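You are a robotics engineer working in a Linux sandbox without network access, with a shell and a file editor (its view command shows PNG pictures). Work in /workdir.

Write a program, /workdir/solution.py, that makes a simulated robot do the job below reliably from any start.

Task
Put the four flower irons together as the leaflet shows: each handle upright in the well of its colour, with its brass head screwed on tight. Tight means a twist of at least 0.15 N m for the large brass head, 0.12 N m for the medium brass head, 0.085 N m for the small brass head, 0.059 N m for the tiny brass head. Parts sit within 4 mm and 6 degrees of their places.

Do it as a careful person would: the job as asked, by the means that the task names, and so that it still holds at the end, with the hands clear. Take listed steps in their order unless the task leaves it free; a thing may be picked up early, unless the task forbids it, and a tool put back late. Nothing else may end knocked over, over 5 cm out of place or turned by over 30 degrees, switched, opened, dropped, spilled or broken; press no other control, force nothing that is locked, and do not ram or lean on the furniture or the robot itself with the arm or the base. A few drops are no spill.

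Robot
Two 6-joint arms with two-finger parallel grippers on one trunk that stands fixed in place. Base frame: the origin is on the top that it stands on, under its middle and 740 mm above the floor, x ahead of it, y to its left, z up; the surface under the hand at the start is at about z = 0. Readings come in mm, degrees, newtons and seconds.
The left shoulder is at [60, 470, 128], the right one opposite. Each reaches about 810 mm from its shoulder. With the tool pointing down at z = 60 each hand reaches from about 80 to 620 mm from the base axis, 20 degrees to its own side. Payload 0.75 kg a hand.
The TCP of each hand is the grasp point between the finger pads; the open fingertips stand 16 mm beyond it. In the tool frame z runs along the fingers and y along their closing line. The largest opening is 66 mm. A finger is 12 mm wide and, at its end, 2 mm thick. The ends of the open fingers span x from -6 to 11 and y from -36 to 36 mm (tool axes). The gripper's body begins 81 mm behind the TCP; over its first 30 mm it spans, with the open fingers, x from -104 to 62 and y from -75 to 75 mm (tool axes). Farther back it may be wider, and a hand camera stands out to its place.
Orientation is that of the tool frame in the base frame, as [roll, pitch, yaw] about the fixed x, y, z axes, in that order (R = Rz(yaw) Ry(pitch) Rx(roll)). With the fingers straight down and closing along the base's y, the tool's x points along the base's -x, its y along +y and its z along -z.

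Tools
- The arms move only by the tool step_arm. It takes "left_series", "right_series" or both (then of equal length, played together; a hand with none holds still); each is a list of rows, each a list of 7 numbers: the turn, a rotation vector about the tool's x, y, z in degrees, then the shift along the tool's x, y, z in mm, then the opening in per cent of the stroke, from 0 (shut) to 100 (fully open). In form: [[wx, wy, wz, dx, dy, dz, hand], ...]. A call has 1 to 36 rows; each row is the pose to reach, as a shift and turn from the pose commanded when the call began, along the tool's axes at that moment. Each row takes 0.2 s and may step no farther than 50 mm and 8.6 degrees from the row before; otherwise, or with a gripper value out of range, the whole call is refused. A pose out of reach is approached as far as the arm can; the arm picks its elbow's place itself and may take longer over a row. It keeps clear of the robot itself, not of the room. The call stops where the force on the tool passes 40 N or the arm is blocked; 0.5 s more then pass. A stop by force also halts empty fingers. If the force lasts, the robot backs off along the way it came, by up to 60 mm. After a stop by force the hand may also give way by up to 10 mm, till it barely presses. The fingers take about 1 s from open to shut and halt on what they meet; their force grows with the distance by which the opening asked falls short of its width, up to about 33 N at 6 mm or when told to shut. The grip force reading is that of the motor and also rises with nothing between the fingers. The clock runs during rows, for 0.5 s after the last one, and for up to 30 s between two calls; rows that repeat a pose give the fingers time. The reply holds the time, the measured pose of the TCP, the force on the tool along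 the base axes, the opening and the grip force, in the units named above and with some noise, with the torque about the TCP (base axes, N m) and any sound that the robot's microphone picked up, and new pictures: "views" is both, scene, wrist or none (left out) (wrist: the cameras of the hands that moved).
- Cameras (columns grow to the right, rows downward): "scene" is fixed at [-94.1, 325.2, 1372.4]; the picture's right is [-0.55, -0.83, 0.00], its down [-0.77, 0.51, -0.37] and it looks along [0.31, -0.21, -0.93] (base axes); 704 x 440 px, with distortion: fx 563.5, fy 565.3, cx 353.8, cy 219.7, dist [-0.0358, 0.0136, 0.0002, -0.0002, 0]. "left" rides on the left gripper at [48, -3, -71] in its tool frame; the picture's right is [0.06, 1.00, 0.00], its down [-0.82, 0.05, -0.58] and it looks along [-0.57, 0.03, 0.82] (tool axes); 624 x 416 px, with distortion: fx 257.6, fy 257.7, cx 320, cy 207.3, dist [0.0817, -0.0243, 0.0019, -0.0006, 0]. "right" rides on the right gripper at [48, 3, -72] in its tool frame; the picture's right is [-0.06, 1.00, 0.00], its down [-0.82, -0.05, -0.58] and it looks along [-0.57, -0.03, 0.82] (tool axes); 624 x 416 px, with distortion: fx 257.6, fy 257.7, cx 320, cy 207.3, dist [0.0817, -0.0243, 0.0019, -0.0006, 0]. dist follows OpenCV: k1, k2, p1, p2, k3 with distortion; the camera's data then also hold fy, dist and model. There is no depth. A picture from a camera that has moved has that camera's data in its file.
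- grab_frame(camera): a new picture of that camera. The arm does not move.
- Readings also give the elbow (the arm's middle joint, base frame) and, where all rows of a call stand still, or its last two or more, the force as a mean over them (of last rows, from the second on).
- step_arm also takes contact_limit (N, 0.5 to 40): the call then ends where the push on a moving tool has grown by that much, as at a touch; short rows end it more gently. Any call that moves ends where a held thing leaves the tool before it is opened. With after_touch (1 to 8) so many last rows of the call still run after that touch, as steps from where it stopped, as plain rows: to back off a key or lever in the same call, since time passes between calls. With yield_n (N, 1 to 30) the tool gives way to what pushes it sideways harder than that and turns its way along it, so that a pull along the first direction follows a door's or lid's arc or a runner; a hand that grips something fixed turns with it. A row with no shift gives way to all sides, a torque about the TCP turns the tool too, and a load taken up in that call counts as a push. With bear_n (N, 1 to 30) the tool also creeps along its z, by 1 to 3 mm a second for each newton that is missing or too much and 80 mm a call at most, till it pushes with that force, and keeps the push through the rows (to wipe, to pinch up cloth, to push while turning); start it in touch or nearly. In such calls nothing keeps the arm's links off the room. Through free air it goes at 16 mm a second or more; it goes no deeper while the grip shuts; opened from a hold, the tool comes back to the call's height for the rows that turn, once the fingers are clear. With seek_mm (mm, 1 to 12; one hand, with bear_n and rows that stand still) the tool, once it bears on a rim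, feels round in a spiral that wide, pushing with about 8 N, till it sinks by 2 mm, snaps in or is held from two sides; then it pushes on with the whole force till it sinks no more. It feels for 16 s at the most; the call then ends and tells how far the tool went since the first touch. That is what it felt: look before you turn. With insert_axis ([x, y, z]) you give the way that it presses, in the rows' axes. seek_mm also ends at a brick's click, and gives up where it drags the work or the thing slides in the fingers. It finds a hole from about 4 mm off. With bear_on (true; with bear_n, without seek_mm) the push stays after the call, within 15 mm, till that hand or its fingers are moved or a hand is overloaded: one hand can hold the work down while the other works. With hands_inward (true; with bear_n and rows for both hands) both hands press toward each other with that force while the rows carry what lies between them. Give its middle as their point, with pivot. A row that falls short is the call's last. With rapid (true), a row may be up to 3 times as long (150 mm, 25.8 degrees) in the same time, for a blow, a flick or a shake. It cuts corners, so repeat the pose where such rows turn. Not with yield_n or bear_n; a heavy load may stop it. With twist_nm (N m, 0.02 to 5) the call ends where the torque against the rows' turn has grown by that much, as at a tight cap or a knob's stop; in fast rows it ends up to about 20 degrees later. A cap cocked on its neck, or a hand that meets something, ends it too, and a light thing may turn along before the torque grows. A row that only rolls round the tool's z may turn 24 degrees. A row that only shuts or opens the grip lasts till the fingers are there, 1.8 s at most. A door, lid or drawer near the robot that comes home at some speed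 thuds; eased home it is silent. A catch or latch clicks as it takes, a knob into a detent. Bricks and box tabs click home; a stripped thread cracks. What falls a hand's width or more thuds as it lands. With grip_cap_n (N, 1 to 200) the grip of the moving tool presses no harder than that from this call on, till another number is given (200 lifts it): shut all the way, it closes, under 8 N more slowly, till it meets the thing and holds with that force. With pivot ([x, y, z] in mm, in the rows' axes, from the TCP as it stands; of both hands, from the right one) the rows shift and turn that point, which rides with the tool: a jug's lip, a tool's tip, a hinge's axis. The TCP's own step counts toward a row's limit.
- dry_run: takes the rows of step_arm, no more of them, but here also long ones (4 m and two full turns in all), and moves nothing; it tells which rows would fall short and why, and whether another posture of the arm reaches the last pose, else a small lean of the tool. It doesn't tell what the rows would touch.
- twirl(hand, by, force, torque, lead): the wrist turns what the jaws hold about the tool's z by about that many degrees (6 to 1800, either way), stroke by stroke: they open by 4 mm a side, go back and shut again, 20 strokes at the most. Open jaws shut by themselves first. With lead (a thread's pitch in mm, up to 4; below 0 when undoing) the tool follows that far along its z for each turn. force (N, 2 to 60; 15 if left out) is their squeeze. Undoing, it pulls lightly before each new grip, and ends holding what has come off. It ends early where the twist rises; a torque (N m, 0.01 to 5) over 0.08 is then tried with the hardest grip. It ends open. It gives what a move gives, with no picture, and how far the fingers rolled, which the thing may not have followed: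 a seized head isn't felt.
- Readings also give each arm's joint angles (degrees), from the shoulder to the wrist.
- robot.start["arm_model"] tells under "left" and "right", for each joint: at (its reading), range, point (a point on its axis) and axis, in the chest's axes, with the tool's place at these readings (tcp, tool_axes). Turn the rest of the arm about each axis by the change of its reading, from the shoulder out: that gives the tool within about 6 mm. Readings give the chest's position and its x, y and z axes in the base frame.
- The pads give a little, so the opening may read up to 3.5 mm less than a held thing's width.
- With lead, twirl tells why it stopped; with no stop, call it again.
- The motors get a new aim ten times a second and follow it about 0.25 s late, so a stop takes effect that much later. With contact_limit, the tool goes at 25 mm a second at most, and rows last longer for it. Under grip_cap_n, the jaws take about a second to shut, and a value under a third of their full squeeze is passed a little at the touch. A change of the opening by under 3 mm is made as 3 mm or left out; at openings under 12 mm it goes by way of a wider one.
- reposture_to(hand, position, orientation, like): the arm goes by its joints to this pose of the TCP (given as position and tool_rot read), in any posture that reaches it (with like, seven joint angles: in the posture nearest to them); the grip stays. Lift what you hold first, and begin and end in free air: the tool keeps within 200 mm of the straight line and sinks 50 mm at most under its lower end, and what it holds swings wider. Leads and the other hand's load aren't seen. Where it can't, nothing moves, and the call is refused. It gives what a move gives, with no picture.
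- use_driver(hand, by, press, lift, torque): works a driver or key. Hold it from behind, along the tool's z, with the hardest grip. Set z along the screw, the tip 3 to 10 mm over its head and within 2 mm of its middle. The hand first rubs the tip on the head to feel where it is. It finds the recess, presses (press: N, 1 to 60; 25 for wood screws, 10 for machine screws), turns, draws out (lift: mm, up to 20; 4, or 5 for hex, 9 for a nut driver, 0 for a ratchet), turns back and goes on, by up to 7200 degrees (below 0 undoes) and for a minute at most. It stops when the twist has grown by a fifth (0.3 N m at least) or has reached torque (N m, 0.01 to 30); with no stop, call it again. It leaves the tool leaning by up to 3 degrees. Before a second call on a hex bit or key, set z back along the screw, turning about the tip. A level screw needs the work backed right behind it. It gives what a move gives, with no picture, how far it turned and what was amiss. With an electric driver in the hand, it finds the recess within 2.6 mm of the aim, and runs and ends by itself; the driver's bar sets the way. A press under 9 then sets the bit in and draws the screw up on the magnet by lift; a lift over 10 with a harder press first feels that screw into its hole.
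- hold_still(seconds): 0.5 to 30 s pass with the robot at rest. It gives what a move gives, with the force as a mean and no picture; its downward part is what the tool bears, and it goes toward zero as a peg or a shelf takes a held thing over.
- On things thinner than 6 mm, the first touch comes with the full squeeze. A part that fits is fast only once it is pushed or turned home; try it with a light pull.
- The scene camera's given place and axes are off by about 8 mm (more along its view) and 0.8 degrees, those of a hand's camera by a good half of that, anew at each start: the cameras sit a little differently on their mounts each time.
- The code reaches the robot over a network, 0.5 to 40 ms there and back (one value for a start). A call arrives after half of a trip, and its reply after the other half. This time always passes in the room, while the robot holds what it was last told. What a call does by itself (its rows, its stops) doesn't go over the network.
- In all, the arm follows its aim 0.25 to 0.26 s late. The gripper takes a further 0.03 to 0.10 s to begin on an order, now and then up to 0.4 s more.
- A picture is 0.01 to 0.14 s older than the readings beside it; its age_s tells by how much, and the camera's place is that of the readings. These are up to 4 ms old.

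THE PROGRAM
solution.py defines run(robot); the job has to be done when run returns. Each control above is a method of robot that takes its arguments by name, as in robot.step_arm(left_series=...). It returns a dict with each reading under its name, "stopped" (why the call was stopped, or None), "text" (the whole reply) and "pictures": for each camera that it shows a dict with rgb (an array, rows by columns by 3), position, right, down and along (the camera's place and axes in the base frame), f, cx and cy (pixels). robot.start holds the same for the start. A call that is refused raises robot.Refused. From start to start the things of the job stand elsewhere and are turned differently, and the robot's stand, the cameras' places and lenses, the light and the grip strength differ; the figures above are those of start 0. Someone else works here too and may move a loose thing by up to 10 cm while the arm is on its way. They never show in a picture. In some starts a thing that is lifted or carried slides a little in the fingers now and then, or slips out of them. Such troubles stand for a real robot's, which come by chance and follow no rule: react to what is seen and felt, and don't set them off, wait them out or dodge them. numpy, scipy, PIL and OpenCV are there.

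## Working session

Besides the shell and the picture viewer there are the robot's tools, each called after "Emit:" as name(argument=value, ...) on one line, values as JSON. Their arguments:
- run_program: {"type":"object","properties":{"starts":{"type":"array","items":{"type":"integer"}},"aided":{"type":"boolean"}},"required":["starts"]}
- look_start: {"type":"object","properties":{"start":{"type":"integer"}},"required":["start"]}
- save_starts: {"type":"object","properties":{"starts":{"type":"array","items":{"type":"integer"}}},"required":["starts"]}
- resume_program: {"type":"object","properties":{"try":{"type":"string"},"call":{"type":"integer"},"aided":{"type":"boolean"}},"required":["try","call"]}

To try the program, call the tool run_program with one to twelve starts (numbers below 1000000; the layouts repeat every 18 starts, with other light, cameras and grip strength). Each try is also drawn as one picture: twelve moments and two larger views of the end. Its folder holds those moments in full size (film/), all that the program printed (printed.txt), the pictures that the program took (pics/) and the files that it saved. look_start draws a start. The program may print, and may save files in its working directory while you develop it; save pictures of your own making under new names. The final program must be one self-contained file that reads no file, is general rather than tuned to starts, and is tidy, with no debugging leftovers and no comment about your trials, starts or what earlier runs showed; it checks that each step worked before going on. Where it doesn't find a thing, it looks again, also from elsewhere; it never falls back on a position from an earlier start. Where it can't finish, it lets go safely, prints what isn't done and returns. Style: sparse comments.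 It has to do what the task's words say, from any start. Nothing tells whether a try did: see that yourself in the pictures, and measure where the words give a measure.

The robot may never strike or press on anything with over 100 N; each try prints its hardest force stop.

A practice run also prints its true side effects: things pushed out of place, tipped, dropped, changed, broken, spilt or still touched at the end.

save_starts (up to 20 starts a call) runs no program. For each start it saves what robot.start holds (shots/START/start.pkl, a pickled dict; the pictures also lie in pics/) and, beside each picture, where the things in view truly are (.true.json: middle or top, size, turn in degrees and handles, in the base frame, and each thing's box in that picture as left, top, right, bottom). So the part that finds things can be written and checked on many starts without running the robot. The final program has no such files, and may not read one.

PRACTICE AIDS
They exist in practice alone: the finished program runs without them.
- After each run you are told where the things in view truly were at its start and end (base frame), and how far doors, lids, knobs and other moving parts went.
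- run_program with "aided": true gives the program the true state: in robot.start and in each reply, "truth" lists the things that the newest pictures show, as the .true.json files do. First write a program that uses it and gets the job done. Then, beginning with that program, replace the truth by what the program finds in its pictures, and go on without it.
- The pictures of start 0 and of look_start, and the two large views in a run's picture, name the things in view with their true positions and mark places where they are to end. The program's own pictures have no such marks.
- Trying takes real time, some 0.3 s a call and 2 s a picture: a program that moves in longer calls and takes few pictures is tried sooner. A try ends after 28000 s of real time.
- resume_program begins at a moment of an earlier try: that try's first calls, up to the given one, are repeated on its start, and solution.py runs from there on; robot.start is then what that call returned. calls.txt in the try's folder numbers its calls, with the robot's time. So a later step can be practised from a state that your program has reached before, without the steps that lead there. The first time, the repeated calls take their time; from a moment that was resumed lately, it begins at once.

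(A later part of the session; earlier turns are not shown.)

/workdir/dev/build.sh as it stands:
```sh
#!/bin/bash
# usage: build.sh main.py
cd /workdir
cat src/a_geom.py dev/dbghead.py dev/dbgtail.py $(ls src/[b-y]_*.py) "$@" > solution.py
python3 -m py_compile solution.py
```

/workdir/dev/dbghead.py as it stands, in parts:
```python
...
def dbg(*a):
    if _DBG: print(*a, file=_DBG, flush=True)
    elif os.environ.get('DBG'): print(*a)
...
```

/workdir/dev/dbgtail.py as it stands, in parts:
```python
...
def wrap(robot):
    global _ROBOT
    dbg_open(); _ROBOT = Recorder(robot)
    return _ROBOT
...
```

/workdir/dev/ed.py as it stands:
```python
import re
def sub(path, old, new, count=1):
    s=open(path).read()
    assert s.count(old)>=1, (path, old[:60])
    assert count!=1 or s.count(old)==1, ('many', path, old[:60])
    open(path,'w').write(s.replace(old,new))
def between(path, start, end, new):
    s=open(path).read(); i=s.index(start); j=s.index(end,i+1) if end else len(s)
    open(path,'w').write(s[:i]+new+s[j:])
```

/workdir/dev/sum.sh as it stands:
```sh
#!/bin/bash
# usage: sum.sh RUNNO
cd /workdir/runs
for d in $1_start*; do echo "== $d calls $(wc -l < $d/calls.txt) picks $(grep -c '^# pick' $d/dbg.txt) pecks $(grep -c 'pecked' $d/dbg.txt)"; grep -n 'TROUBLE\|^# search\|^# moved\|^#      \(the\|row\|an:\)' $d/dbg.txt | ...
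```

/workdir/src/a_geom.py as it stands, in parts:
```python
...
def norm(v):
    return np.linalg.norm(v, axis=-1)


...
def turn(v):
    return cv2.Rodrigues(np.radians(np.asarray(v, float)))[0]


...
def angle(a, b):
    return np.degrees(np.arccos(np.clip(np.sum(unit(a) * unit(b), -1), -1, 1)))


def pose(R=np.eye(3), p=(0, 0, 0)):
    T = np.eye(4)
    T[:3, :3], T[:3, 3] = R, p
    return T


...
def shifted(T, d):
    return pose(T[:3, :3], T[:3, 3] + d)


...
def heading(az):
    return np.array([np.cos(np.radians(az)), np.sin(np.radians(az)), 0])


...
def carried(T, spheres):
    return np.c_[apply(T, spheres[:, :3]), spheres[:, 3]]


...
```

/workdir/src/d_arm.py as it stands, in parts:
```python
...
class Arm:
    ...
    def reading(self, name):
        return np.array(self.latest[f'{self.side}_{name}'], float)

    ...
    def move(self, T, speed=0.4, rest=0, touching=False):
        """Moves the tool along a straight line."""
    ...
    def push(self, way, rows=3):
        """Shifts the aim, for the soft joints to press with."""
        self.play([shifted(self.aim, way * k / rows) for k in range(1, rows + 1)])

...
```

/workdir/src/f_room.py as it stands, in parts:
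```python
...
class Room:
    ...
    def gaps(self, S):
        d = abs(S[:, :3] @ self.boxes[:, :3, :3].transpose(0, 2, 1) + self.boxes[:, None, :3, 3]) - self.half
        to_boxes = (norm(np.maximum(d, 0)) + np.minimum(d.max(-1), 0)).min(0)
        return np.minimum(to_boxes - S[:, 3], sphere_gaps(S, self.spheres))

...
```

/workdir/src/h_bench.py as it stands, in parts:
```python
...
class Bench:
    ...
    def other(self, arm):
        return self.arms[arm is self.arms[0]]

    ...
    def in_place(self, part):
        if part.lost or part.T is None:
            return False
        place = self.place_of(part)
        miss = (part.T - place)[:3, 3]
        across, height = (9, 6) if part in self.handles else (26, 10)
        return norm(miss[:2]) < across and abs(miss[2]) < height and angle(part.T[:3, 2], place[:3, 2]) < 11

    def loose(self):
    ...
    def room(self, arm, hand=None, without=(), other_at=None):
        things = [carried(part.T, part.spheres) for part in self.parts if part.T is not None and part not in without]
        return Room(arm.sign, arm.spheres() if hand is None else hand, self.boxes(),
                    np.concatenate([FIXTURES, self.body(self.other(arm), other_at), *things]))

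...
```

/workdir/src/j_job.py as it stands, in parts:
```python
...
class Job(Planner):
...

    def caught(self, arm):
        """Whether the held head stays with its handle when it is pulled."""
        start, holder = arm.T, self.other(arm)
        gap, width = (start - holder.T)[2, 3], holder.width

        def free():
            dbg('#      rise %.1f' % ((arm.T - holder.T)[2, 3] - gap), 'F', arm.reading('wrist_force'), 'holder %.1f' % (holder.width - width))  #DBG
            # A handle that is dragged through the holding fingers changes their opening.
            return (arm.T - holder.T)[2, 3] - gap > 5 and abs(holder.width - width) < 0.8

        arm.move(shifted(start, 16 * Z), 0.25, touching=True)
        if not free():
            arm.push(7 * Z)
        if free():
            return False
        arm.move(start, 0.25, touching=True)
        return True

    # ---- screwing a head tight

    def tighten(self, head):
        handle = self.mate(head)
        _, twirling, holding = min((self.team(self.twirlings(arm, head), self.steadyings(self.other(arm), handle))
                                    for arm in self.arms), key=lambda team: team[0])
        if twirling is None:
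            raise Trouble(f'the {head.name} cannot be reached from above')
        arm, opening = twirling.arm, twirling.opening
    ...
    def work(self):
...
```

Emit:
run_program(starts=[208,209,210,211,212,213,214,215,216,217], aided=true)

```text
start 208: the program ran to its end; ended at 996 s after 710 calls; force stops 0; side effects: none; picture: runs/038_start208/film.png
truly, at the start (base frame, mm): red iron handle middle [338.0, 351.0, 22.0], turned -60.0 degrees; green iron handle middle [278.0, 455.0, 22.0], turned -60.0 degrees; blue iron handle middle [367.0, 298.0, 22.0], turned -60.0 degrees; yellow iron handle middle [308.0, 403.0, 22.0], turned -60.0 degrees; large brass head middle [447.0, -467.0, 13.0], turned 176.0 degrees; medium brass head middle [465.0, -366.0, 10.0], turned 43.0 degrees; small brass head middle [271.0, -375.0, 8.0], turned 55.0 degrees; tiny brass head middle [358.0, -325.0, 45.0], turned -90.0 degrees; drilled block middle [358.0, -295.0, 21.0], turned -90.0 degrees; leaflet middle [539.0, -45.0, 133.0], turned -85.0 degrees; handle rest middle [323.0, 377.0, 7.0], turned -60.0 degrees; grey stock box middle [648.0, -430.0, 29.0], turned -88.0 degrees
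truly, at the end (base frame, mm): red iron handle middle [334.0, 119.0, 76.0], turned -53.0 degrees; green iron handle middle [333.0, 53.0, 76.0], turned -62.0 degrees; blue iron handle middle [333.0, -13.0, 76.0], turned -66.0 degrees; yellow iron handle middle [334.0, -79.0, 76.0], turned -75.0 degrees; large brass head middle [334.0, 119.0, 182.0], turned -52.0 degrees; medium brass head middle [333.0, 53.0, 177.0], turned -53.0 degrees; small brass head middle [333.0, -13.0, 174.0], turned -57.0 degrees; tiny brass head middle [334.0, -79.0, 171.0], turned -119.0 degrees; handle rest middle [321.0, 378.0, 7.0], turned -60.0 degrees; drilled block middle [358.0, -295.0, 21.0], turned -90.0 degrees
The large head is on the red handle, tightened with 0.23 N m.
The medium head is on the green handle, tightened with 0.20 N m.
The small head is on the blue handle, tightened with 0.14 N m.
The tiny head is on the yellow handle, tightened with 0.13 N m.

start 209: the program ran to its end; ended at 1115 s after 795 calls; force stops 0; side effects: none; picture: runs/038_start209/film.png
truly, at the start (base frame, mm): red iron handle middle [304.0, 322.0, 22.0], turned -103.0 degrees; green iron handle middle [331.0, 439.0, 22.0], turned -103.0 degrees; blue iron handle middle [291.0, 263.0, 22.0], turned -103.0 degrees; yellow iron handle middle [317.0, 380.0, 22.0], turned -103.0 degrees; large brass head middle [482.0, -260.0, 13.0], turned 82.0 degrees; medium brass head middle [331.0, -137.0, 10.0], turned 169.0 degrees; small brass head middle [183.0, -335.0, 8.0], turned -42.0 degrees; tiny brass head middle [358.0, -325.0, 45.0], turned -90.0 degrees; drilled block middle [358.0, -295.0, 21.0], turned -90.0 degrees; handle rest middle [311.0, 351.0, 7.0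], turned -103.0 degrees; leaflet middle [625.0, 85.0, 133.0], turned -92.0 degrees
truly, at the end (base frame, mm): red iron handle middle [333.0, 119.0, 76.0], turned 148.0 degrees; green iron handle middle [332.0, 53.0, 76.0], turned -66.0 degrees; blue iron handle middle [333.0, -13.0, 76.0], turned -66.0 degrees; yellow iron handle middle [334.0, -79.0, 76.0], turned -77.0 degrees; large brass head middle [333.0, 120.0, 182.0], turned -51.0 degrees; medium brass head middle [332.0, 54.0, 177.0], turned -30.0 degrees; small brass head middle [332.0, -13.0, 174.0], turned -64.0 degrees; tiny brass head middle [334.0, -79.0, 171.0], turned -127.0 degrees; handle rest middle [310.0, 350.0, 7.0], turned -103.0 degrees; drilled block middle [358.0, -295.0, 21.0], turned -90.0 degrees
Trouble: the tiny head has shifted in the fingers
The large head is on the red handle, tightened with 0.22 N m.
The medium head is on the green handle, tightened with 0.19 N m.
The small head is on the blue handle, tightened with 0.16 N m.
The tiny head is on the yellow handle, tightened with 0.14 N m.

start 210: the program ran to its end; ended at 1217 s after 840 calls; force stops 0; side effects: none; picture: runs/038_start210/film.png
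truly, at the start (base frame, mm): red iron handle middle [336.0, 343.0, 22.0], turned -58.0 degrees; green iron handle middle [273.0, 445.0, 22.0], turned -58.0 degrees; blue iron handle middle [368.0, 292.0, 22.0], turned -58.0 degrees; yellow iron handle middle [304.0, 394.0, 22.0], turned -58.0 degrees; large brass head middle [157.0, -141.0, 13.0], turned -30.0 degrees; medium brass head middle [312.0, -305.0, 10.0], turned 164.0 degrees; small brass head middle [429.0, 41.0, 8.0], turned -141.0 degrees; tiny brass head middle [426.0, -238.0, 45.0], turned -89.0 degrees; handle rest middle [320.0, 369.0, 7.0], turned -58.0 degrees; grey stock box middle [648.0, -430.0, 29.0], turned -88.0 degrees; drilled block middle [426.0, -208.0, 21.0], turned -89.0 degrees; black stock box middle [628.0, -748.0, 29.0], turned -93.0 degrees
truly, at the end (base frame, mm): red iron handle middle [333.0, 119.0, 76.0], turned 130.0 degrees; green iron handle middle [333.0, 53.0, 76.0], turned -64.0 degrees; blue iron handle middle [333.0, -12.0, 76.0], turned -66.0 degrees; yellow iron handle middle [332.0, -80.0, 76.0], turned -77.0 degrees; large brass head middle [334.0, 119.0, 182.0], turned -121.0 degrees; medium brass head middle [332.0, 53.0, 177.0], turned -62.0 degrees; small brass head middle [333.0, -12.0, 174.0], turned -146.0 degrees; tiny brass head middle [332.0, -80.0, 171.0], turned -114.0 degrees; handle rest middle [319.0, 370.0, 7.0], turned -58.0 degrees; drilled block middle [426.0, -208.0, 21.0], turned -89.0 degrees
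Trouble: the large head is not in its place
Trouble: the large head has shifted in the fingers
The large head is on the red handle, tightened with 0.26 N m.
The medium head is on the green handle, tightened with 0.20 N m.
The small head is on the blue handle, tightened with 0.16 N m.
The tiny head is on the yellow handle, tightened with 0.11 N m.

start 211: the program ran to its end; ended at 1076 s after 782 calls; force stops 0; side effects: none; picture: runs/038_start211/film.png
truly, at the start (base frame, mm): red iron handle middle [281.0, 286.0, 22.0], turned -95.0 degrees; green iron handle middle [291.0, 405.0, 22.0], turned -95.0 degrees; blue iron handle middle [276.0, 226.0, 22.0], turned -95.0 degrees; yellow iron handle middle [286.0, 345.0, 22.0], turned -95.0 degrees; large brass head middle [264.0, -103.0, 13.0], turned -95.0 degrees; small brass head middle [203.0, -200.0, 8.0], turned 57.0 degrees; tiny brass head middle [446.0, -397.0, 45.0], turned -68.0 degrees; leaflet middle [587.0, -4.0, 133.0], turned -101.0 degrees; handle rest middle [284.0, 315.0, 7.0], turned -95.0 degrees; drilled block middle [435.0, -369.0, 21.0], turned -68.0 degrees
truly, at the end (base frame, mm): red iron handle middle [333.0, 69.0, 76.0], turned 135.0 degrees; green iron handle middle [334.0, 4.0, 76.0], turned -64.0 degrees; blue iron handle middle [332.0, -64.0, 76.0], turned -80.0 degrees; yellow iron handle middle [333.0, -129.0, 76.0], turned -83.0 degrees; large brass head middle [333.0, 69.0, 182.0], turned 103.0 degrees; medium brass head middle [334.0, 4.0, 177.0], turned -55.0 degrees; small brass head middle [332.0, -64.0, 174.0], turned -86.0 degrees; tiny brass head middle [333.0, -129.0, 171.0], turned 14.0 degrees; handle rest middle [284.0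, 315.0, 7.0], turned -95.0 degrees; drilled block middle [434.0, -369.0, 21.0], turned -69.0 degrees; cream rose middle [212.0, 805.0, 71.0], turned 180.0 degrees
Trouble: the tiny head is not in its place
The large head is on the red handle, tightened with 0.27 N m.
The medium head is on the green handle, tightened with 0.18 N m.
The small head is on the blue handle, tightened with 0.16 N m.
The tiny head is on the yellow handle, tightened with 0.12 N m.

start 212: the program ran to its end; ended at 1078 s after 742 calls; force stops 0; side effects: none; picture: runs/038_start212/film.png
truly, at the start (base frame, mm): red iron handle middle [294.0, 310.0, 22.0], turned -56.0 degrees; green iron handle middle [227.0, 409.0, 22.0], turned -56.0 degrees; blue iron handle middle [328.0, 261.0, 22.0], turned -56.0 degrees; yellow iron handle middle [261.0, 360.0, 22.0], turned -56.0 degrees; large brass head middle [340.0, -58.0, 13.0], turned 94.0 degrees; medium brass head middle [235.0, -175.0, 10.0], turned 81.0 degrees; small brass head middle [464.0, -451.0, 8.0], turned -121.0 degrees; tiny brass head middle [231.0, -403.0, 45.0], turned -57.0 degrees; leaflet middle [548.0, 66.0, 133.0], turned -90.0 degrees; handle rest middle [278.0, 335.0, 7.0], turned -56.0 degrees; drilled block middle [215.0, -378.0, 21.0], turned -57.0 degrees
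truly, at the end (base frame, mm): red iron handle middle [283.0, 68.0, 76.0], turned 144.0 degrees; green iron handle middle [283.0, 3.0, 76.0], turned -96.0 degrees; blue iron handle middle [283.0, -62.0, 76.0], turned -74.0 degrees; yellow iron handle middle [283.0, -128.0, 76.0], turned -87.0 degrees; large brass head middle [283.0, 68.0, 182.0], turned -45.0 degrees; medium brass head middle [283.0, 3.0, 177.0], turned -66.0 degrees; small brass head middle [283.0, -62.0, 174.0], turned -63.0 degrees; tiny brass head middle [283.0, -128.0, 171.0], turned -90.0 degrees; drilled block middle [215.0, -378.0, 21.0], turned -57.0 degrees; handle rest middle [277.0, 335.0, 7.0], turned -56.0 degrees; cream rose middle [162.0, 805.0, 71.0], turned -180.0 degrees
The large head is on the red handle, tightened with 0.34 N m.
The medium head is on the green handle, tightened with 0.17 N m.
The small head is on the blue handle, tightened with 0.18 N m.
The tiny head is on the yellow handle, tightened with 0.12 N m.

start 213: the program ran to its end; ended at 1024 s after 717 calls; force stops 0; side effects: none; picture: runs/038_start213/film.png
truly, at the start (base frame, mm): red iron handle middle [290.0, 356.0, 22.0], turned -115.0 degrees; green iron handle middle [341.0, 464.0, 22.0], turned -115.0 degrees; blue iron handle middle [264.0, 302.0, 22.0], turned -115.0 degrees; yellow iron handle middle [315.0, 410.0, 22.0], turned -115.0 degrees; large brass head middle [391.0, -268.0, 13.0], turned 84.0 degrees; medium brass head middle [356.0, -69.0, 10.0], turned -180.0 degrees; small brass head middle [274.0, -95.0, 8.0], turned -154.0 degrees; tiny brass head middle [239.0, -302.0, 45.0], turned -94.0 degrees; handle rest middle [302.0, 383.0, 7.0], turned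 -115.0 degrees; leaflet middle [529.0, 43.0, 133.0], turned -88.0 degrees; drilled block middle [241.0, -272.0, 21.0], turned -94.0 degrees
truly, at the end (base frame, mm): red iron handle middle [233.0, 169.0, 76.0], turned 143.0 degrees; green iron handle middle [233.0, 102.0, 76.0], turned -82.0 degrees; blue iron handle middle [233.0, 37.0, 76.0], turned -93.0 degrees; yellow iron handle middle [234.0, -30.0, 76.0], turned -105.0 degrees; large brass head middle [233.0, 169.0, 182.0], turned -56.0 degrees; medium brass head middle [234.0, 102.0, 177.0], turned -74.0 degrees; small brass head middle [233.0, 37.0, 174.0], turned -57.0 degrees; tiny brass head middle [234.0, -30.0, 171.0], turned -134.0 degrees; drilled block middle [241.0, -272.0, 21.0], turned -94.0 degrees; handle rest middle [302.0, 383.0, 7.0], turned -115.0 degrees; grey stock box middle [548.0, -380.0, 29.0], turned -88.0 degrees
The large head is on the red handle, tightened with 0.22 N m.
The medium head is on the green handle, tightened with 0.24 N m.
The small head is on the blue handle, tightened with 0.19 N m.
The tiny head is on the yellow handle, tightened with 0.08 N m.

start 214: the program ran to its end; ended at 973 s after 681 calls; force stops 0; side effects: none; picture: runs/038_start214/film.png
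truly, at the start (base frame, mm): red iron handle middle [289.0, 249.0, 22.0], turned -103.0 degrees; green iron handle middle [315.0, 366.0, 22.0], turned -103.0 degrees; blue iron handle middle [275.0, 190.0, 22.0], turned -103.0 degrees; yellow iron handle middle [302.0, 307.0, 22.0], turned -103.0 degrees; large brass head middle [224.0, -37.0, 13.0], turned 79.0 degrees; medium brass head middle [408.0, -297.0, 10.0], turned 107.0 degrees; small brass head middle [197.0, -163.0, 8.0], turned 101.0 degrees; tiny brass head middle [308.0, -385.0, 45.0], turned -89.0 degrees; handle rest middle [295.0, 278.0, 7.0], turned -103.0 degrees; leaflet middle [577.0, 71.0, 133.0], turned -88.0 degrees; drilled block middle [308.0, -355.0, 21.0], turned -89.0 degrees
truly, at the end (base frame, mm): red iron handle middle [284.0, 69.0, 76.0], turned 145.0 degrees; green iron handle middle [282.0, 3.0, 76.0], turned -91.0 degrees; blue iron handle middle [284.0, -63.0, 76.0], turned -80.0 degrees; yellow iron handle middle [283.0, -129.0, 76.0], turned -90.0 degrees; large brass head middle [284.0, 69.0, 182.0], turned -71.0 degrees; medium brass head middle [282.0, 3.0, 177.0], turned -46.0 degrees; small brass head middle [284.0, -62.0, 174.0], turned -64.0 degrees; tiny brass head middle [283.0, -129.0, 171.0], turned -34.0 degrees; drilled block middle [306.0, -356.0, 21.0], turned -89.0 degrees; handle rest middle [295.0, 278.0, 7.0], turned -103.0 degrees
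The large head is on the red handle, tightened with 0.28 N m.
The medium head is on the green handle, tightened with 0.24 N m.
The small head is on the blue handle, tightened with 0.20 N m.
The tiny head is on the yellow handle, tightened with 0.11 N m.

start 215: the program ran to its end; ended at 984 s after 695 calls; force stops 0; side effects: none; picture: runs/038_start215/film.png
truly, at the start (base frame, mm): red iron handle middle [360.0, 333.0, 22.0], turned -69.0 degrees; green iron handle middle [317.0, 444.0, 22.0], turned -69.0 degrees; blue iron handle middle [382.0, 277.0, 22.0], turned -69.0 degrees; yellow iron handle middle [338.0, 389.0, 22.0], turned -69.0 degrees; large brass head middle [280.0, -341.0, 13.0], turned 61.0 degrees; medium brass head middle [233.0, -194.0, 10.0], turned 155.0 degrees; small brass head middle [326.0, -69.0, 45.0], turned -158.0 degrees; drilled block middle [435.0, -253.0, 21.0], turned -66.0 degrees; handle rest middle [349.0, 361.0, 7.0], turned -69.0 degrees; leaflet middle [637.0, 20.0, 133.0], turned -90.0 degrees
truly, at the end (base frame, mm): red iron handle middle [333.0, 119.0, 76.0], turned 148.0 degrees; green iron handle middle [333.0, 53.0, 76.0], turned -77.0 degrees; blue iron handle middle [333.0, -13.0, 76.0], turned -96.0 degrees; yellow iron handle middle [334.0, -79.0, 76.0], turned -79.0 degrees; large brass head middle [333.0, 119.0, 182.0], turned -49.0 degrees; medium brass head middle [333.0, 53.0, 177.0], turned -56.0 degrees; small brass head middle [333.0, -13.0, 174.0], turned 167.0 degrees; tiny brass head middle [334.0, -79.0, 171.0], turned -77.0 degrees; handle rest middle [349.0, 361.0, 7.0], turned -69.0 degrees; drilled block middle [434.0, -254.0, 21.0], turned -66.0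 degrees
The large head is on the red handle, tightened with 0.21 N m.
The medium head is on the green handle, tightened with 0.20 N m.
The small head is on the blue handle, tightened with 0.12 N m.
The tiny head is on the yellow handle, tightened with 0.10 N m.

start 216: the program ran to its end; ended at 969 s after 671 calls; force stops 0; side effects: none; picture: runs/038_start216/film.png
truly, at the start (base frame, mm): red iron handle middle [411.0, 320.0, 22.0], turned -64.0 degrees; green iron handle middle [359.0, 428.0, 22.0], turned -64.0 degrees; blue iron handle middle [437.0, 266.0, 22.0], turned -64.0 degrees; yellow iron handle middle [385.0, 374.0, 22.0], turned -64.0 degrees; large brass head middle [412.0, -74.0, 13.0], turned 155.0 degrees; medium brass head middle [416.0, -367.0, 10.0], turned 67.0 degrees; small brass head middle [407.0, -187.0, 8.0], turned -17.0 degrees; tiny brass head middle [237.0, -330.0, 45.0], turned -100.0 degrees; handle rest middle [398.0, 347.0, 7.0], turned -64.0 degrees; leaflet middle [627.0, 37.0, 133.0], turned -89.0 degrees; drilled block middle [242.0, -300.0, 21.0], turned -100.0 degrees
truly, at the end (base frame, mm): red iron handle middle [334.0, 119.0, 76.0], turned 145.0 degrees; green iron handle middle [333.0, 53.0, 76.0], turned -61.0 degrees; blue iron handle middle [333.0, -13.0, 76.0], turned -67.0 degrees; yellow iron handle middle [332.0, -80.0, 76.0], turned -81.0 degrees; large brass head middle [334.0, 119.0, 182.0], turned -50.0 degrees; medium brass head middle [333.0, 52.0, 177.0], turned -41.0 degrees; small brass head middle [334.0, -13.0, 174.0], turned -63.0 degrees; tiny brass head middle [333.0, -79.0, 171.0], turned -130.0 degrees; drilled block middle [242.0, -300.0,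 21.0], turned -100.0 degrees; handle rest middle [397.0, 348.0, 7.0], turned -64.0 degrees
The large head is on the red handle, tightened with 0.21 N m.
The medium head is on the green handle, tightened with 0.18 N m.
The small head is on the blue handle, tightened with 0.13 N m.
The tiny head is on the yellow handle, tightened with 0.12 N m.

start 217: the program ran to its end; ended at 1018 s after 697 calls; force stops 0; side effects: none; picture: runs/038_start217/film.png
truly, at the start (base frame, mm): red iron handle middle [245.0, 294.0, 22.0], turned -89.0 degrees; green iron handle middle [242.0, 414.0, 22.0], turned -89.0 degrees; blue iron handle middle [247.0, 234.0, 22.0], turned -89.0 degrees; yellow iron handle middle [244.0, 354.0, 22.0], turned -89.0 degrees; large brass head middle [427.0, -277.0, 13.0], turned 77.0 degrees; medium brass head middle [259.0, -232.0, 10.0], turned 46.0 degrees; small brass head middle [404.0, -12.0, 8.0], turned 61.0 degrees; tiny brass head middle [358.0, -325.0, 45.0], turned -90.0 degrees; drilled block middle [358.0, -295.0, 21.0], turned -90.0 degrees; leaflet middle [604.0, -52.0, 133.0], turned -90.0 degrees; handle rest middle [245.0, 324.0, 7.0], turned -89.0 degrees
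truly, at the end (base frame, mm): red iron handle middle [333.0, 119.0, 76.0], turned 147.0 degrees; green iron handle middle [332.0, 53.0, 76.0], turned -54.0 degrees; blue iron handle middle [333.0, -13.0, 76.0], turned -66.0 degrees; yellow iron handle middle [333.0, -79.0, 76.0], turned -82.0 degrees; large brass head middle [333.0, 119.0, 182.0], turned -31.0 degrees; medium brass head middle [332.0, 53.0, 177.0], turned -60.0 degrees; small brass head middle [333.0, -13.0, 174.0], turned -97.0 degrees; tiny brass head middle [334.0, -79.0, 171.0], turned -117.0 degrees; handle rest middle [244.0, 325.0, 7.0], turned -89.0 degrees; drilled block middle [357.0, -295.0, 21.0], turned -90.0 degrees
The large head is on the red handle, tightened with 0.23 N m.
The medium head is on the green handle, tightened with 0.22 N m.
The small head is on the blue handle, tightened with 0.17 N m.
The tiny head is on the yellow handle, tightened with 0.14 N m.
```

```bash
cd /workdir && dev/sum.sh 038 6; grep '^#' runs/038_start210/dbg.txt | grep -A48 'pick large' | cut -c1-170 | head -64
```

```text
== 038_start208 calls 710 picks 8 pecks 6
== 038_start209 calls 795 picks 10 pecks 8
1464:# TROUBLE the tiny head has shifted in the fingers 
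== 038_start210 calls 840 picks 10 pecks 7
301:# TROUBLE the large head is not in its place 
305:# search large head [334.85 120.93 214.  ]
412:# TROUBLE the large head has shifted in the fingers 
== 038_start211 calls 782 picks 8 pecks 6
1431:# TROUBLE the tiny head is not in its place 
1435:# search tiny head [ 333.54 -130.86  203.  ]
== 038_start212 calls 742 picks 9 pecks 4
== 038_start213 calls 717 picks 8 pecks 4
== 038_start214 calls 681 picks 8 pecks 5
== 038_start215 calls 695 picks 8 pecks 6
== 038_start216 calls 671 picks 8 pecks 4
== 038_start217 calls 697 picks 9 pecks 4
# pick large head right cost 0.3 axis [-0.98 -0.    0.17] tool z [-0.01  0.01 -1.  ] 60.0
# steady red handle left cost 1.1051419873935173 tool z [-0.74 -0.62 -0.26]
# hover cost 1.2 tool z [-0.49  0.85 -0.17]
#   gauge [ 2.88 -0.5  13.38] bore [332.93 122.15 142.03] clues 3 res 0.6 tilt 1.2 TRUE [ 0.9   0.58 12.26] tilts 1 1
#      pecked [-0.93  2.44 -0.57]
#      rise 0.2 F [-0.5 -1.  -4.8] holder 0.0
#      rise 3.1 F [-0.7 -0.8 -5.5] holder 0.0
# confirm large head None
# TROUBLE the large head is not in its place 
# search large head [334.85 120.93 214.  ]
#   verify large head [334.85 120.93 214.  ] [-0. -0. -1.] shares 0.00 0.00 apart [0. 0. 0.] skew 0.0 TRUE off [ 104. -193.  172.] at [231.0, 314.0, 13.0] tilt 79
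#   candidate 0.24 3
#   verify large head [248.22 293.91  16.07] [ 0.23 -0.18  0.96] shares 0.50 0.31 apart [ 0.26  3.16 -2.78] skew 0.8 TRUE off [ 24. -25.  31.] at [231.0, 314.0, 13.0] til
#   candidate 0.84 9
#   verify large head [247.67 290.03  11.73] [-0.43  0.85 -0.31] shares 1.00 0.82 apart [ 0.31 -0.91 -7.76] skew 0.1 TRUE off [  4.   1. -10.] at [231.0, 314.0, 13.0] til
# pick large head left cost 1.4 axis [-0.98  0.    0.17] tool z [ 0.   -0.03 -1.  ] 60.0
# steady red handle right cost 1.3665351826018624 tool z [ 0.91  0.33 -0.26]
# hover cost 1.5 tool z [ 0.17 -0.97 -0.18]
# hover cost 1.4 tool z [ 0.32 -0.93 -0.18]
# TROUBLE the large head has shifted in the fingers 
#      rise 13.4 F [-0.3 -0.1 -7.1] holder 0.0
#      rise 13.4 F [-0.3 -0.1 -7.1] holder 0.0
# lay down large head [152.33 216.13  26.09]
# pick large head left cost 0.7 axis [-0.95 -0.    0.31] tool z [-0.03 -0.14 -0.99] 60.0
# steady red handle right cost 1.4045907144516883 tool z [ 0.95  0.17 -0.26]
# hover cost 1.1 tool z [-0.03 -0.95 -0.31]
#   gauge [-1.58  0.11 10.27] bore [336.39 125.31 141.46] clues 3 res 0.9 tilt 1.9 TRUE [-1.13  3.6  10.28] tilts 3 3
#      pecked [-1.65 -3.09 -1.5 ]
#      rise 13.4 F [ 0.7 -0.5 -6.3] holder -0.2
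#      rise 13.4 F [ 0.7 -0.5 -6.3] holder -0.2
#   gauge [ 4.21  5.02 14.25] bore [336.17 124.52 137.9 ] clues 3 res 1.2 tilt 3.5 TRUE [ 2.22  7.95 11.34] tilts 3 2
#      pecked [-0.4  -5.36  2.48]
#      rise 13.7 F [ 0.3 -1.3 -6.2] holder 0.0
#      rise 13.7 F [ 0.3 -1.3 -6.2] holder 0.0
#   gauge [-1.66  4.67 11.2 ] bore [337.55 124.07 138.97] clues 3 res 0.6 tilt 2.3 TRUE [-2.01  6.96  9.29] tilts 2 2
#      pecked [-4.01 -0.68 -4.85]
#      rise 0.8 F [  3.8  -1.5 -13.9] holder 0.0
#      rise 1.1 F [  1.9  -0.9 -16. ] holder 0.0
# confirm large head (array([ 2.4 , -1.11, -0.19]), np.float64(3.7963925106640897))
# tighten large head left cost 1.4642932581080303 tool z [-0.  0. -1.]
# steady red handle right cost 1.4143333703650576 tool z [ 0.84  0.48 -0.26]
#    stroke idle 0.074 twist 0.000 w 37.2 [332.11 125.98 221.24] 
#    stroke idle 0.067 twist 0.000 w 37.5 [334.3  122.8  221.12] 
#    stroke idle 0.063 twist 0.000 w 37.5 [334.58 124.5  221.83] 
#      checked 0.1943645180886598
#    stroke idle 0.068 twist 0.194 w 37.5 [334.76 123.47 220.87] TRUE head [332.0, 121.0, 186.0] -103.0 1 handle [332.0, 119.0, 80.0] 137.0 1
#      checked 0.2619651103276813
#    stroke idle 0.064 twist 0.262 w 37.2 [334.67 124.79 220.55] TRUE head [327.0, 119.0, 185.0] -120.0 2 handle [332.0, 119.0, 79.0] 131.0 2
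#    leans [-3.92  0.47 -0.  ] [-3.45  1.3  -0.  ] ['left', 'left']
# lean red handle [-3.68  0.89  0.  ] TRUE off [2. 3. 3.] at [329.0, 119.0, 182.0] tilt 2
# steady red handle left cost 1.28004034097919 tool z [-0.62 -0.74 -0.26]
#    tipping [-7.73 -0.11 -0.  ] TRUE off [-1.  1.  3.] at [328.0, 120.0, 182.0] tilt 2
#    tipping [-1.75 -2.8  -0.  ] TRUE off [0. 0. 3.] at [333.0, 118.0, 182.0] tilt 1
#    tipping [-0.4   0.15 -0.  ] TRUE off [-1.  1.  3.] at [335.0, 120.0, 182.0] tilt 0
#    leans [ 1.08  0.59 -0.  ] [ 1.83  0.79 -0.  ] ['left', 'left']
# lean red handle [1.46 0.69 0.  ] TRUE off [2. 3. 3.] at [334.0, 119.0, 182.0] tilt 0
# pick green handle left cost 1.2 axis [-0.97  0.   -0.26] tool z [-0.23 -0.14 -0.96] 42.8
# hover cost 1.6 tool z [ 0.91  0.33 -0.25]
# confirm green handle (array([ 0.48, -0.03,  1.1 ]), np.float64(1.3582760572380488))
# pick medium head right cost 0.9 axis [-0.98  0.    0.17] tool z [-0.02  0.   -1.  ] 50.0
# steady green handle left cost 1.716419233923292 tool z [ 0.93  0.34 -0.12]
# hover cost 1.5 tool z [-0.49  0.86 -0.17]
#   gauge [ 4.08 -7.61 10.96] bore [334.76  56.18 144.39] clues 3 res 1.0 tilt 2.3 TRUE [ 4.05 -6.45  9.29] tilts 2 1
#      pecked [-0.11  3.85 -6.74]
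```

```bash
cd /workdir && for s in 209 211; do echo "-- $s"; grep '^#' runs/038_start$s/dbg.txt | grep -A34 'pick tiny' | cut -c1-170 | head -38; done
```

```text
-- 209
# pick tiny head right cost 1.2 axis [-0.91  0.    0.42] tool z [-0.51  0.75 -0.42] 38.0
# steady yellow handle left cost 1.7377287449706729 tool z [ 0.97  0.   -0.26]
# hover cost 1.1 tool z [-0.07  0.9  -0.43]
#   gauge [-0.37 -0.38 16.24] bore [337.22 -78.74 139.15] clues 3 res 0.9 tilt 1.3 TRUE [-2.15 -1.07 13.26] tilts 1 1
#      pecked [ 9.3  -0.37 -1.29]
#      rise 12.8 F [ 0.1  0.4 -3.7] holder 0.0
#      rise 12.8 F [ 0.1  0.4 -3.7] holder 0.0
#   gauge [-13.5   -0.29  13.38] bore [336.87 -78.56 137.73] clues 3 res 0.5 tilt 10.0 TRUE [-14.52  -1.38   9.82] tilts 12 1
#   gauge [ 1.09 -1.27 11.1 ] bore [337.23 -78.94 138.95] clues 3 res 0.4 tilt 1.1 TRUE [ 0.29 -2.89  9.26] tilts 2 1
#      pecked [7.25 0.12 0.13]
#      rise 15.7 F [-0.3  0.3 -3.7] holder 0.0
#      rise 15.7 F [-0.3  0.3 -3.7] holder 0.0
# TROUBLE the tiny head has shifted in the fingers 
#      rise 14.0 F [-0.9  0.6 -3.1] holder 0.0
#      rise 14.0 F [-0.9  0.6 -3.1] holder 0.0
# lay down tiny head [ 200.67 -218.47   18.35]
# pick tiny head right cost 2.6 axis [-0.98 -0.    0.17] tool z [-0.08 -0.05 -0.99] 29.0
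# steady yellow handle left cost 1.9012492108820869 tool z [ 0.97  0.   -0.26]
# hover cost 1.3 tool z [-0.24  0.96 -0.17]
#   gauge [-0.27 -0.6  17.45] bore [336.95 -78.1  139.9 ] clues 3 res 0.7 tilt 2.1 TRUE [-0.04 -1.98 15.27] tilts 2 1
#      pecked [ 1.88  1.81 -5.01]
#      rise 0.6 F [-1.3  0.8 -8.4] holder 0.0
#      rise 1.0 F [  0.5   0.7 -11.7] holder 0.0
# confirm tiny head (array([-1.8 , -1.39,  0.56]), np.float64(1.4971146784384959))
# tighten tiny head right cost 1.2834185509618967 tool z [-0. -0. -1.]
# steady yellow handle left cost 1.9680616147642436 tool z [ 0.97  0.   -0.26]
#    stroke idle 0.060 twist 0.000 w 14.4 [336.28 -84.84 211.08] 
#    stroke idle 0.057 twist 0.000 w 14.4 [337.4  -81.62 210.  ] 
#    stroke idle 0.054 twist 0.000 w 14.4 [335.98 -82.53 209.28] 
#      checked 0.13535743351377683
#    stroke idle 0.053 twist 0.135 w 14.4 [335.57 -82.82 208.05] TRUE head [332.0, -83.0, 171.0] -127.0 2 handle [333.0, -81.0, 76.0] -77.0 2
#    leans [ 0.74 -0.36 -0.  ] [ 1.02 -0.11 -0.  ] ['right', 'right']
# lean yellow handle [ 0.88 -0.23  0.  ] TRUE off [4. 1. 3.] at [334.0, -79.0, 171.0] tilt 0
#    leans [ 0.66  1.4  -0.  ] [ 1.9   1.27 -0.  ] ['left', 'left']
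# lean red handle [1.28 1.33 0.  ] TRUE off [5. 1. 3.] at [333.0, 120.0, 182.0] tilt 0
#    leans [ 0.69  1.05 -0.  ] [ 0.79  1.78 -0.  ] ['left', 'left']
# lean green handle [0.74 1.42 0.  ] TRUE off [6. 2. 3.] at [332.0, 54.0, 177.0] tilt 0
#    leans [ 0.34  0.99 -0.  ] [-0.03  1.16 -0.  ] ['left', 'left']
-- 211
# pick tiny head right cost 0.8 axis [0.21 0.   0.98] tool z [ 0.2   0.03 -0.98] 38.0
# steady yellow handle left cost 2.451271125023345 tool z [ 0.95 -0.17 -0.26]
# hover cost 0.5 tool z [ 0.01  0.21 -0.98]
#   gauge [ 0.33  5.4  15.31] bore [ 333.6  -131.36  141.64] clues 3 res 0.3 tilt 3.2 TRUE [ 0.74  5.11 15.31] tilts 3 0
#      pecked [ 2.46  5.91 -1.98]
#      rise 12.4 F [ 0.3 -0.4 -3.7] holder 0.0
#      rise 12.4 F [ 0.3 -0.4 -3.7] holder 0.0
#   gauge [ 0.27 -5.13 10.92] bore [ 333.99 -131.67  141.06] clues 3 res 0.2 tilt 4.4 TRUE [ 0.08 -5.67 11.36] tilts 5 0
#      pecked [ 2.11  2.   -6.35]
#      rise 0.5 F [ -1.8  -2.9 -14.3] holder 0.0
#      rise 0.6 F [ -3.4  -4.9 -15.8] holder 0.2
# confirm tiny head (array([-0.02,  1.44, -1.05]), np.float64(12.135167316337117))
# TROUBLE the tiny head is not in its place 
# search tiny head [ 333.54 -130.86  203.  ]
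#   verify tiny head [ 337.99 -124.97  198.5 ] [ 0.1   0.17 -0.98] shares 0.93 0.96 apart [ 6.7   1.67 -1.47] skew 0.4 TRUE off [ 8. 10. -3.] at [333.0, -130.0, 173.0] ti
# tighten tiny head right cost 1.5918029155666964 tool z [ 0.  0. -1.]
# steady yellow handle left cost 2.560766184065494 tool z [ 0.95 -0.17 -0.26]
#      checked 0.008528670352085509
#    stroke idle 0.055 twist 0.000 w 14.2 [ 333.95 -134.26  209.69] 
#    stroke idle 0.059 twist 0.000 w 14.2 [ 335.96 -131.91  212.37] 
#    stroke idle 0.060 twist 0.000 w 14.2 [ 334.77 -136.55  209.72] 
#      checked -0.003954064559928819
#      checked 0.07116367640774965
#    stroke idle 0.058 twist 0.071 w 14.2 [ 335.27 -133.81  212.07] TRUE head [333.0, -131.0, 171.0] 20.0 1 handle [334.0, -130.0, 76.0] -84.0 1
#      checked 0.11780393873122791
#    stroke idle 0.057 twist 0.118 w 14.2 [ 334.37 -132.61  210.77] TRUE head [334.0, -131.0, 171.0] 13.0 1 handle [334.0, -130.0, 76.0] -84.0 1
#    leans [-0.3   0.32 -0.  ] [ 0.27 -0.15 -0.  ] ['right', 'right']
# lean yellow handle [-0.02  0.08  0.  ] TRUE off [ 1. -2.  3.] at [333.0, -129.0, 171.0] tilt 0
#    leans [-0.62 -1.02 -0.  ] [-0.58 -0.75 -0.  ] ['left', 'left']
# lean red handle [-0.6  -0.89  0.  ] TRUE off [ 1. -3.  3.] at [333.0, 69.0, 182.0] tilt 0
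#    leans [-0.61  3.17 -0.  ] [-0.81  2.98 -0.  ] ['right', 'right']
# lean green handle [-0.71  3.07  0.  ] TRUE off [ 1. -1.  3.] at [333.0, 5.0, 177.0] tilt 1
# steady green handle right cost 1.6623535522315338 tool z [ 0.97  0.   -0.26]
#    tipping [ 0.13  1.56 -0.  ] TRUE off [ 0. -1.  3.] at [334.0, 4.0, 177.0] tilt 1
#    tipping [ 0.19  1.06 -0.  ] TRUE off [ 0. -2.  3.] at [334.0, 4.0, 177.0] tilt 0
```

```bash
cd /workdir && n=$(grep -n 'gauge' runs/038_start210/dbg.txt | head -1 | cut -d: -f1); sed -n "$((n)),$((n+32))p" runs/038_start210/dbg.txt | cut -c1-175; echo; cat runs/03[0238]*/dbg.txt | grep -A2 'pecked' | grep '^#\|^--' | cut -c1-100 > /tmp/pk.txt; cat > /tmp/t6.py <<'E'
import re,glob
import numpy as np
rows=[]
for f in sorted(glob.glob('/workdir/runs/0[23][0-9]_start*/dbg.txt')):
    if f.split('/')[-2][:3]<'029': continue
    L=[l for l in open(f) if l.startswith('#')]
    for i,l in enumerate(L):
        if 'pecked' in l and 'rise' in L[i+1] and 'rise' in L[i+2]:
            z=[float(x) for x in re.findall(r'-?\d+\.?\d*',l)]
            r1=[float(x) for x in re.findall(r'-?\d+\.?\d*',L[i+1])]; r2=[float(x) for x in re.findall(r'-?\d+\.?\d*',L[i+2])]
            if r2[0]<=5: rows.append((z[2],r1[0],r1[3],r2[0],r2[3],f.split('/')[-2]))
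for r in sorted(rows,key=lambda r:-r[0])[:14]: print(r)
print()
for r in sorted(rows,key=lambda r:-r[3])[:14]: print(r)
print()
for r in sorted(rows,key=lambda r:-r[4])[:10]: print(r)
print(len(rows))
E
python3 /tmp/t6.py
```

```text
#   gauge [ 2.88 -0.5  13.38] bore [332.93 122.15 142.03] clues 3 res 0.6 tilt 1.2 TRUE [ 0.9   0.58 12.26] tilts 1 1
   right 3 rows at [338.29 116.45 217.36] lag [-0.61  0.6  -3.01] F [-5.1 -6.2  2.9] w 37.0 28.0 t 217.5  
     settle [ 1.53 -0.35 -2.42]
   right 2 rows at [338.68 116.44 217.06] lag [  5.31  -0.18 -13.52] F [4.1 5.2 0.6] w 37.0 28.2 t 218.4  
     settle [ 1.45 -0.63 -2.72]
   right 1 rows at [338.28 116.35 217.06] lag [  4.98  -0.21 -12.99] F [3.1 2.7 0.1] w 37.0 27.9 t 219.1  
     settle [ 1.44 -0.61 -2.73]
      tip [ 1.44 -0.61  0.27] F [3.1 2.7 0.1]
   right 3 rows at [336.98 116.46 216.73] lag [ 3.58 -0.11 -4.02] F [2.4 2.9 4.1] w 37.0 28.3 t 220.3  
      tip [0.55 0.57 0.01] F [2.4 2.9 4.1]
   right 1 rows at [338.17 117.14 216.43] lag [ 4.68  0.59 -4.32] F [5.7 8.  4.4] w 37.0 27.7 t 221.0  
      tip [-0.93  0.13 -0.21] F [5.7 8.  4.4]
   right 1 rows at [331.53 118.76 215.81] lag [-1.92  2.09 -4.92] F [4.2 4.8 4.6] w 37.0 27.7 t 221.8  
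      tip [-2.37  4.45 -0.84] F [4.2 4.8 4.6]
   right 1 rows at [332.85 119.33 215.9 ] lag [-0.62  2.69 -4.82] F [4.9 6.9 4. ] w 37.0 28.0 t 222.7  
   right 3 rows at [333.08 119.32 215.91] lag [-0.42  2.69 -0.82] F [4.8 5.6 5.2] w 37.0 28.2 t 223.8  
      tip [-3.05  3.8  -0.79] F [4.8 5.6 5.2]
   right 4 rows at [334.59 117.45 216.12] lag [1.19 2.19 0.68] F [4.3 6.4 5.5] w 37.0 27.5 t 225.2  
#      pecked [-0.93  2.44 -0.57]
   right 3 rows at [335.98 117.88 216.57] lag [  2.12   0.63 -28.46] F [-0.5 -1.  -4.8] w 37.0 27.8 t 226.4  
#      rise 0.2 F [-0.5 -1.  -4.8] holder 0.0
   right 3 rows at [336.37 118.37 219.93] lag [  2.62   1.13 -32.16] F [-0.7 -0.8 -5.5] w 37.0 27.7 t 227.5  
#      rise 3.1 F [-0.7 -0.8 -5.5] holder 0.0
   right 2 rows at [334.94 116.41 216.95] lag [  3.63   1.54 -24.14] F [ 5.4  7.1 -1.6] w 37.0 27.4 t 228.4  
   right 3 rows at [334.94 116.42 217.05] lag [  3.63   1.54 -24.04] F [-2.1 -3.2 -0.6] w 57.0 0.2 t 230.6  {'grip_cap_n': 200}
   right 3 rows at [351.08  80.33 213.83] lag [  1.91   2.7  -18.27] F [ 5.4  5.2 -0.6] w 57.0 0.0 t 231.9  
   left 1 rows at [338.7  123.96 113.58] lag [-0.27 -1.59 -0.96] F [-0.3 -0.4  0.3] w 26.0 27.8 t 232.7  
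     settle [-1.25 -1.2   2.16]
   left 1 rows at [339.43 124.71 113.71] lag [-0.09 -2.72  1.51] F [ 0.5 -0.2  0.4] w 26.0 28.4 t 233.4  
     settle [-0.52 -0.46  2.28]
   left 3 rows at [339.18 125.11 113.26] lag [-0.29 -2.32  1.01] F [ 0.6 -1.4  0.9] w 46.0 0.0 t 234.7  {'grip_cap_n': 200}
   left 3 rows at [367.51 149.91 123.69] lag [-0.76 -1.5  -0.44] F [-6.2  1.3  0.6] w 46.0 0.1 t 235.9  
   [call 124 picture {'camera': 'right'}]

(3.23, 0.3, -12.1, 0.2, -13.2, '029_start21')
(2.31, 0.6, -10.2, 0.5, -11.8, '029_start25')
(2.07, 0.3, -8.7, 0.5, -11.8, '029_start24')
(1.39, 0.4, -9.1, 0.3, -11.2, '029_start19')
(0.77, -0.0, -8.9, 0.2, -10.7, '038_start208')
(0.68, -0.4, -9.1, -0.1, -9.8, '029_start19')
(-0.57, 0.2, -4.8, 3.1, -5.5, '038_start210')
(-0.67, 0.5, -10.4, 0.3, -11.6, '032_start35')
(-0.81, 0.6, -10.1, 0.8, -10.2, '029_start26')
(-1.59, 0.1, -8.5, 0.3, -10.5, '029_start20')
(-1.77, -0.4, -7.0, -0.3, -9.4, '030_start27')
(-1.96, 0.5, -9.9, 0.9, -12.2, '032_start34')
(-2.1, 0.2, -7.3, 0.3, -10.7, '030_start28')
(-2.38, 0.2, -10.0, 0.5, -12.1, '038_start216')

(-0.57, 0.2, -4.8, 3.1, -5.5, '038_start210')
(-4.96, 1.0, -9.2, 1.3, -12.8, '029_start24')
(-5.57, 0.6, -9.7, 1.2, -11.7, '032_start37')
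(-6.6, 0.9, -11.4, 1.1, -13.4, '029_start20')
(-4.63, 0.9, -11.2, 1.1, -13.5, '029_start26')
(-4.85, 0.8, -13.9, 1.1, -16.0, '038_start210')
(-5.53, 0.8, -8.8, 1.0, -11.2, '029_start21')
(-4.53, 0.5, -7.5, 1.0, -10.2, '029_start24')
(-6.1, 0.6, -8.0, 1.0, -9.3, '032_start37')
(-4.51, 0.4, -10.5, 1.0, -12.3, '033_start104')
(-6.17, 0.7, -9.7, 1.0, -11.9, '033_start40')
(-5.01, 0.6, -8.4, 1.0, -11.7, '038_start209')
(-7.87, 0.9, -14.3, 0.9, -14.8, '030_start31')
(-1.96, 0.5, -9.9, 0.9, -12.2, '032_start34')

(-0.57, 0.2, -4.8, 3.1, -5.5, '038_start210')
(-3.66, 0.1, -7.4, 0.6, -8.4, '038_start217')
(-5.75, 0.3, -7.1, 0.5, -8.5, '030_start27')
(-4.38, 0.6, -8.9, 0.8, -8.7, '032_start37')
(-3.26, 0.2, -7.3, 0.1, -8.8, '030_start28')
(-2.97, 0.2, -7.4, 0.2, -9.0, '030_start27')
(-4.85, -0.1, -7.2, 0.0, -9.0, '030_start29')
(-7.27, 0.6, -7.0, 0.8, -9.0, '033_start40')
(-5.35, 0.2, -7.2, 0.4, -9.1, '033_start101')
(-6.74, -0.0, -7.4, -0.3, -9.1, '038_start210')
145
```

```bash
cd /workdir && cat > /tmp/t6.py <<'E'
import re,glob
import numpy as np
rows=[];c=[]
for f in sorted(glob.glob('/workdir/runs/0[23][0-9]_start*/dbg.txt')):
    if f.split('/')[-2][:3]<'029': continue
    L=[l for l in open(f) if l.startswith('#')]
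    for i,l in enumerate(L):
        if 'pecked' in l and 'rise' in L[i+1] and 'rise' in L[i+2]:
            z=[float(x) for x in re.findall(r'-?\d+\.?\d*',l)]
            r1=[float(x) for x in re.findall(r'-?\d+\.?\d*',L[i+1])]; r2=[float(x) for x in re.findall(r'-?\d+\.?\d*',L[i+2])]
            (rows if r2[0]>5 else c).append((z[2],r1[0],r1[3],r2[0],r2[3],f.split('/')[-2]))
for r in sorted(rows,key=lambda r:min(r[2],r[4]))[:12]: print(r)
print(len(rows), np.percentile([r[4] for r in rows],[0,10,50,90,100]))
print('second push needed',[r for r in rows if r[1]<=5])
print('caught F', np.percentile([r[4] for r in c],[0,10,50,90,100]))
print('free z',np.percentile([r[0] for r in rows],[0,10,50,90,100]),'caught z',np.percentile([r[0] for r in c],[0,10,50,90,100]))
E
python3 /tmp/t6.py
```

```text
(-4.38, 0.3, -9.1, 12.9, -4.9, '033_start105')
(-5.43, 0.1, -6.6, 5.9, -7.7, '030_start28')
(5.07, 2.0, -6.6, 7.7, -7.4, '029_start25')
(7.05, 2.5, -6.5, 9.8, -7.0, '029_start24')
(1.25, 1.0, -6.4, 8.5, -6.7, '038_start208')
(1.11, 10.9, -6.5, 10.9, -6.5, '029_start26')
(2.83, 8.1, -6.5, 8.1, -6.5, '029_start26')
(-1.5, 13.4, -6.3, 13.4, -6.3, '038_start210')
(2.48, 13.7, -6.2, 13.7, -6.2, '038_start210')
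(9.02, 18.1, -6.1, 18.1, -6.1, '029_start21')
(3.07, 18.1, -6.1, 18.1, -6.1, '029_start24')
(0.21, 10.5, -6.1, 10.5, -6.1, '033_start103')
107 [-7.7  -5.92 -4.   -3.1  -1.9 ]
second push needed [(4.62, 4.8, -6.0, 13.8, -4.9, '029_start24'), (7.05, 2.5, -6.5, 9.8, -7.0, '029_start24'), (5.07, 2.0, -6.6, 7.7, -7.4, '029_start25'), (0.77, 4.4, -5.4, 12.0, -4.3, '030_start27'), (-5.43, 0.1, -6.6, 5.9, -7.7, '030_start28'), (-4.38, 0.3, -9.1, 12.9, -4.9, '033_start105'), (-5.17, 3.4, -5.6, 15.1, -4.2, '033_start106'), (1.25, 1.0, -6.4, 8.5, -6.7, '038_start208')]
caught F [-16.2  -13.86 -11.    -9.24  -5.5 ]
free z [-23.06  -19.902  -1.98    3.704   9.02 ] caught z [-9.97  -6.458 -4.85  -2.482  3.23 ]
```

```bash
cd /workdir && export OMP_NUM_THREADS=1 && cat > /tmp/e.py <<'E'
exec(open('/workdir/dev/ed.py').read())
p='src/j_job.py'
between(p,"    def caught(self, arm):","    # ---- screwing a head tight",'''    def caught(self, arm):
        """Whether the held head stays with its handle under a pull that well exceeds the joints' friction."""
        holder = self.other(arm)
        start, stance, width = arm.T, holder.T, holder.width
        arm.move(shifted(start, 10 * Z), 0.25, touching=True)
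        for _ in range(6):
            arm.push(7 * Z)
            lift = (holder.T - stance)[2, 3]
            gap = (arm.T - start)[2, 3] - lift
            dbg('#      rise %.1f' % gap, 'F', arm.reading('wrist_force'), 'lift %.1f holder %.1f' % (lift, holder.width - width))  #DBG
            dragged_through_fingers = abs(holder.width - width) > 0.8
            if dragged_through_fingers or gap < 2 and (lift > 4 or arm.reading('wrist_force')[2] < -11.5):
                break
            if gap > 5:
                return False
        arm.move(start, 0.25, touching=True)
        return True

''')
p='src/h_bench.py'
sub(p,"""        across, height = (9, 6) if part in self.handles else (26, 10)
        return norm(miss[:2]) < across and abs(miss[2]) < height and angle(part.T[:3, 2], place[:3, 2]) < 11
""","""        across, height, tilt = (9, 6, 11) if part in self.handles else (26, 10, 25)
        return norm(miss[:2]) < across and abs(miss[2]) < height and angle(part.T[:3, 2], place[:3, 2]) < tilt
""")
E
python3 /tmp/e.py; cat > /tmp/shift.py <<'E'


def run(robot):
    robot = wrap(robot)
    job = Job(robot)
    take, rng, done = job.take, np.random.default_rng(int(abs(robot.start['left_position'][0]) * 10)), set()

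    def pick_with_stale_belief(part, only_aside=False):
        if part.name not in done and not part.lost and rng.random() < 0.6:
            for _ in range(200):
                T = pose(turn(rng.uniform(-40, 40) * Z) @ part.T[:3, :3], part.T[:3, 3] + rng.uniform(15, 100) * heading(rng.uniform(0, 360)))
                if job.room(job.arms[0], without=[part]).gaps(carried(T, part.spheres)).min() > 8:
                    dbg('# STALE', part.name, (T - part.T)[:3, 3])
                    part.T = T
                    break
        done.add(part.name)
        return take(part, only_aside)

    globals()['checkpoint'] = lambda *a: None
    job.take = pick_with_stale_belief
    job.work()
E
dev/build.sh /tmp/shift.py
```

```text
(no output)
```

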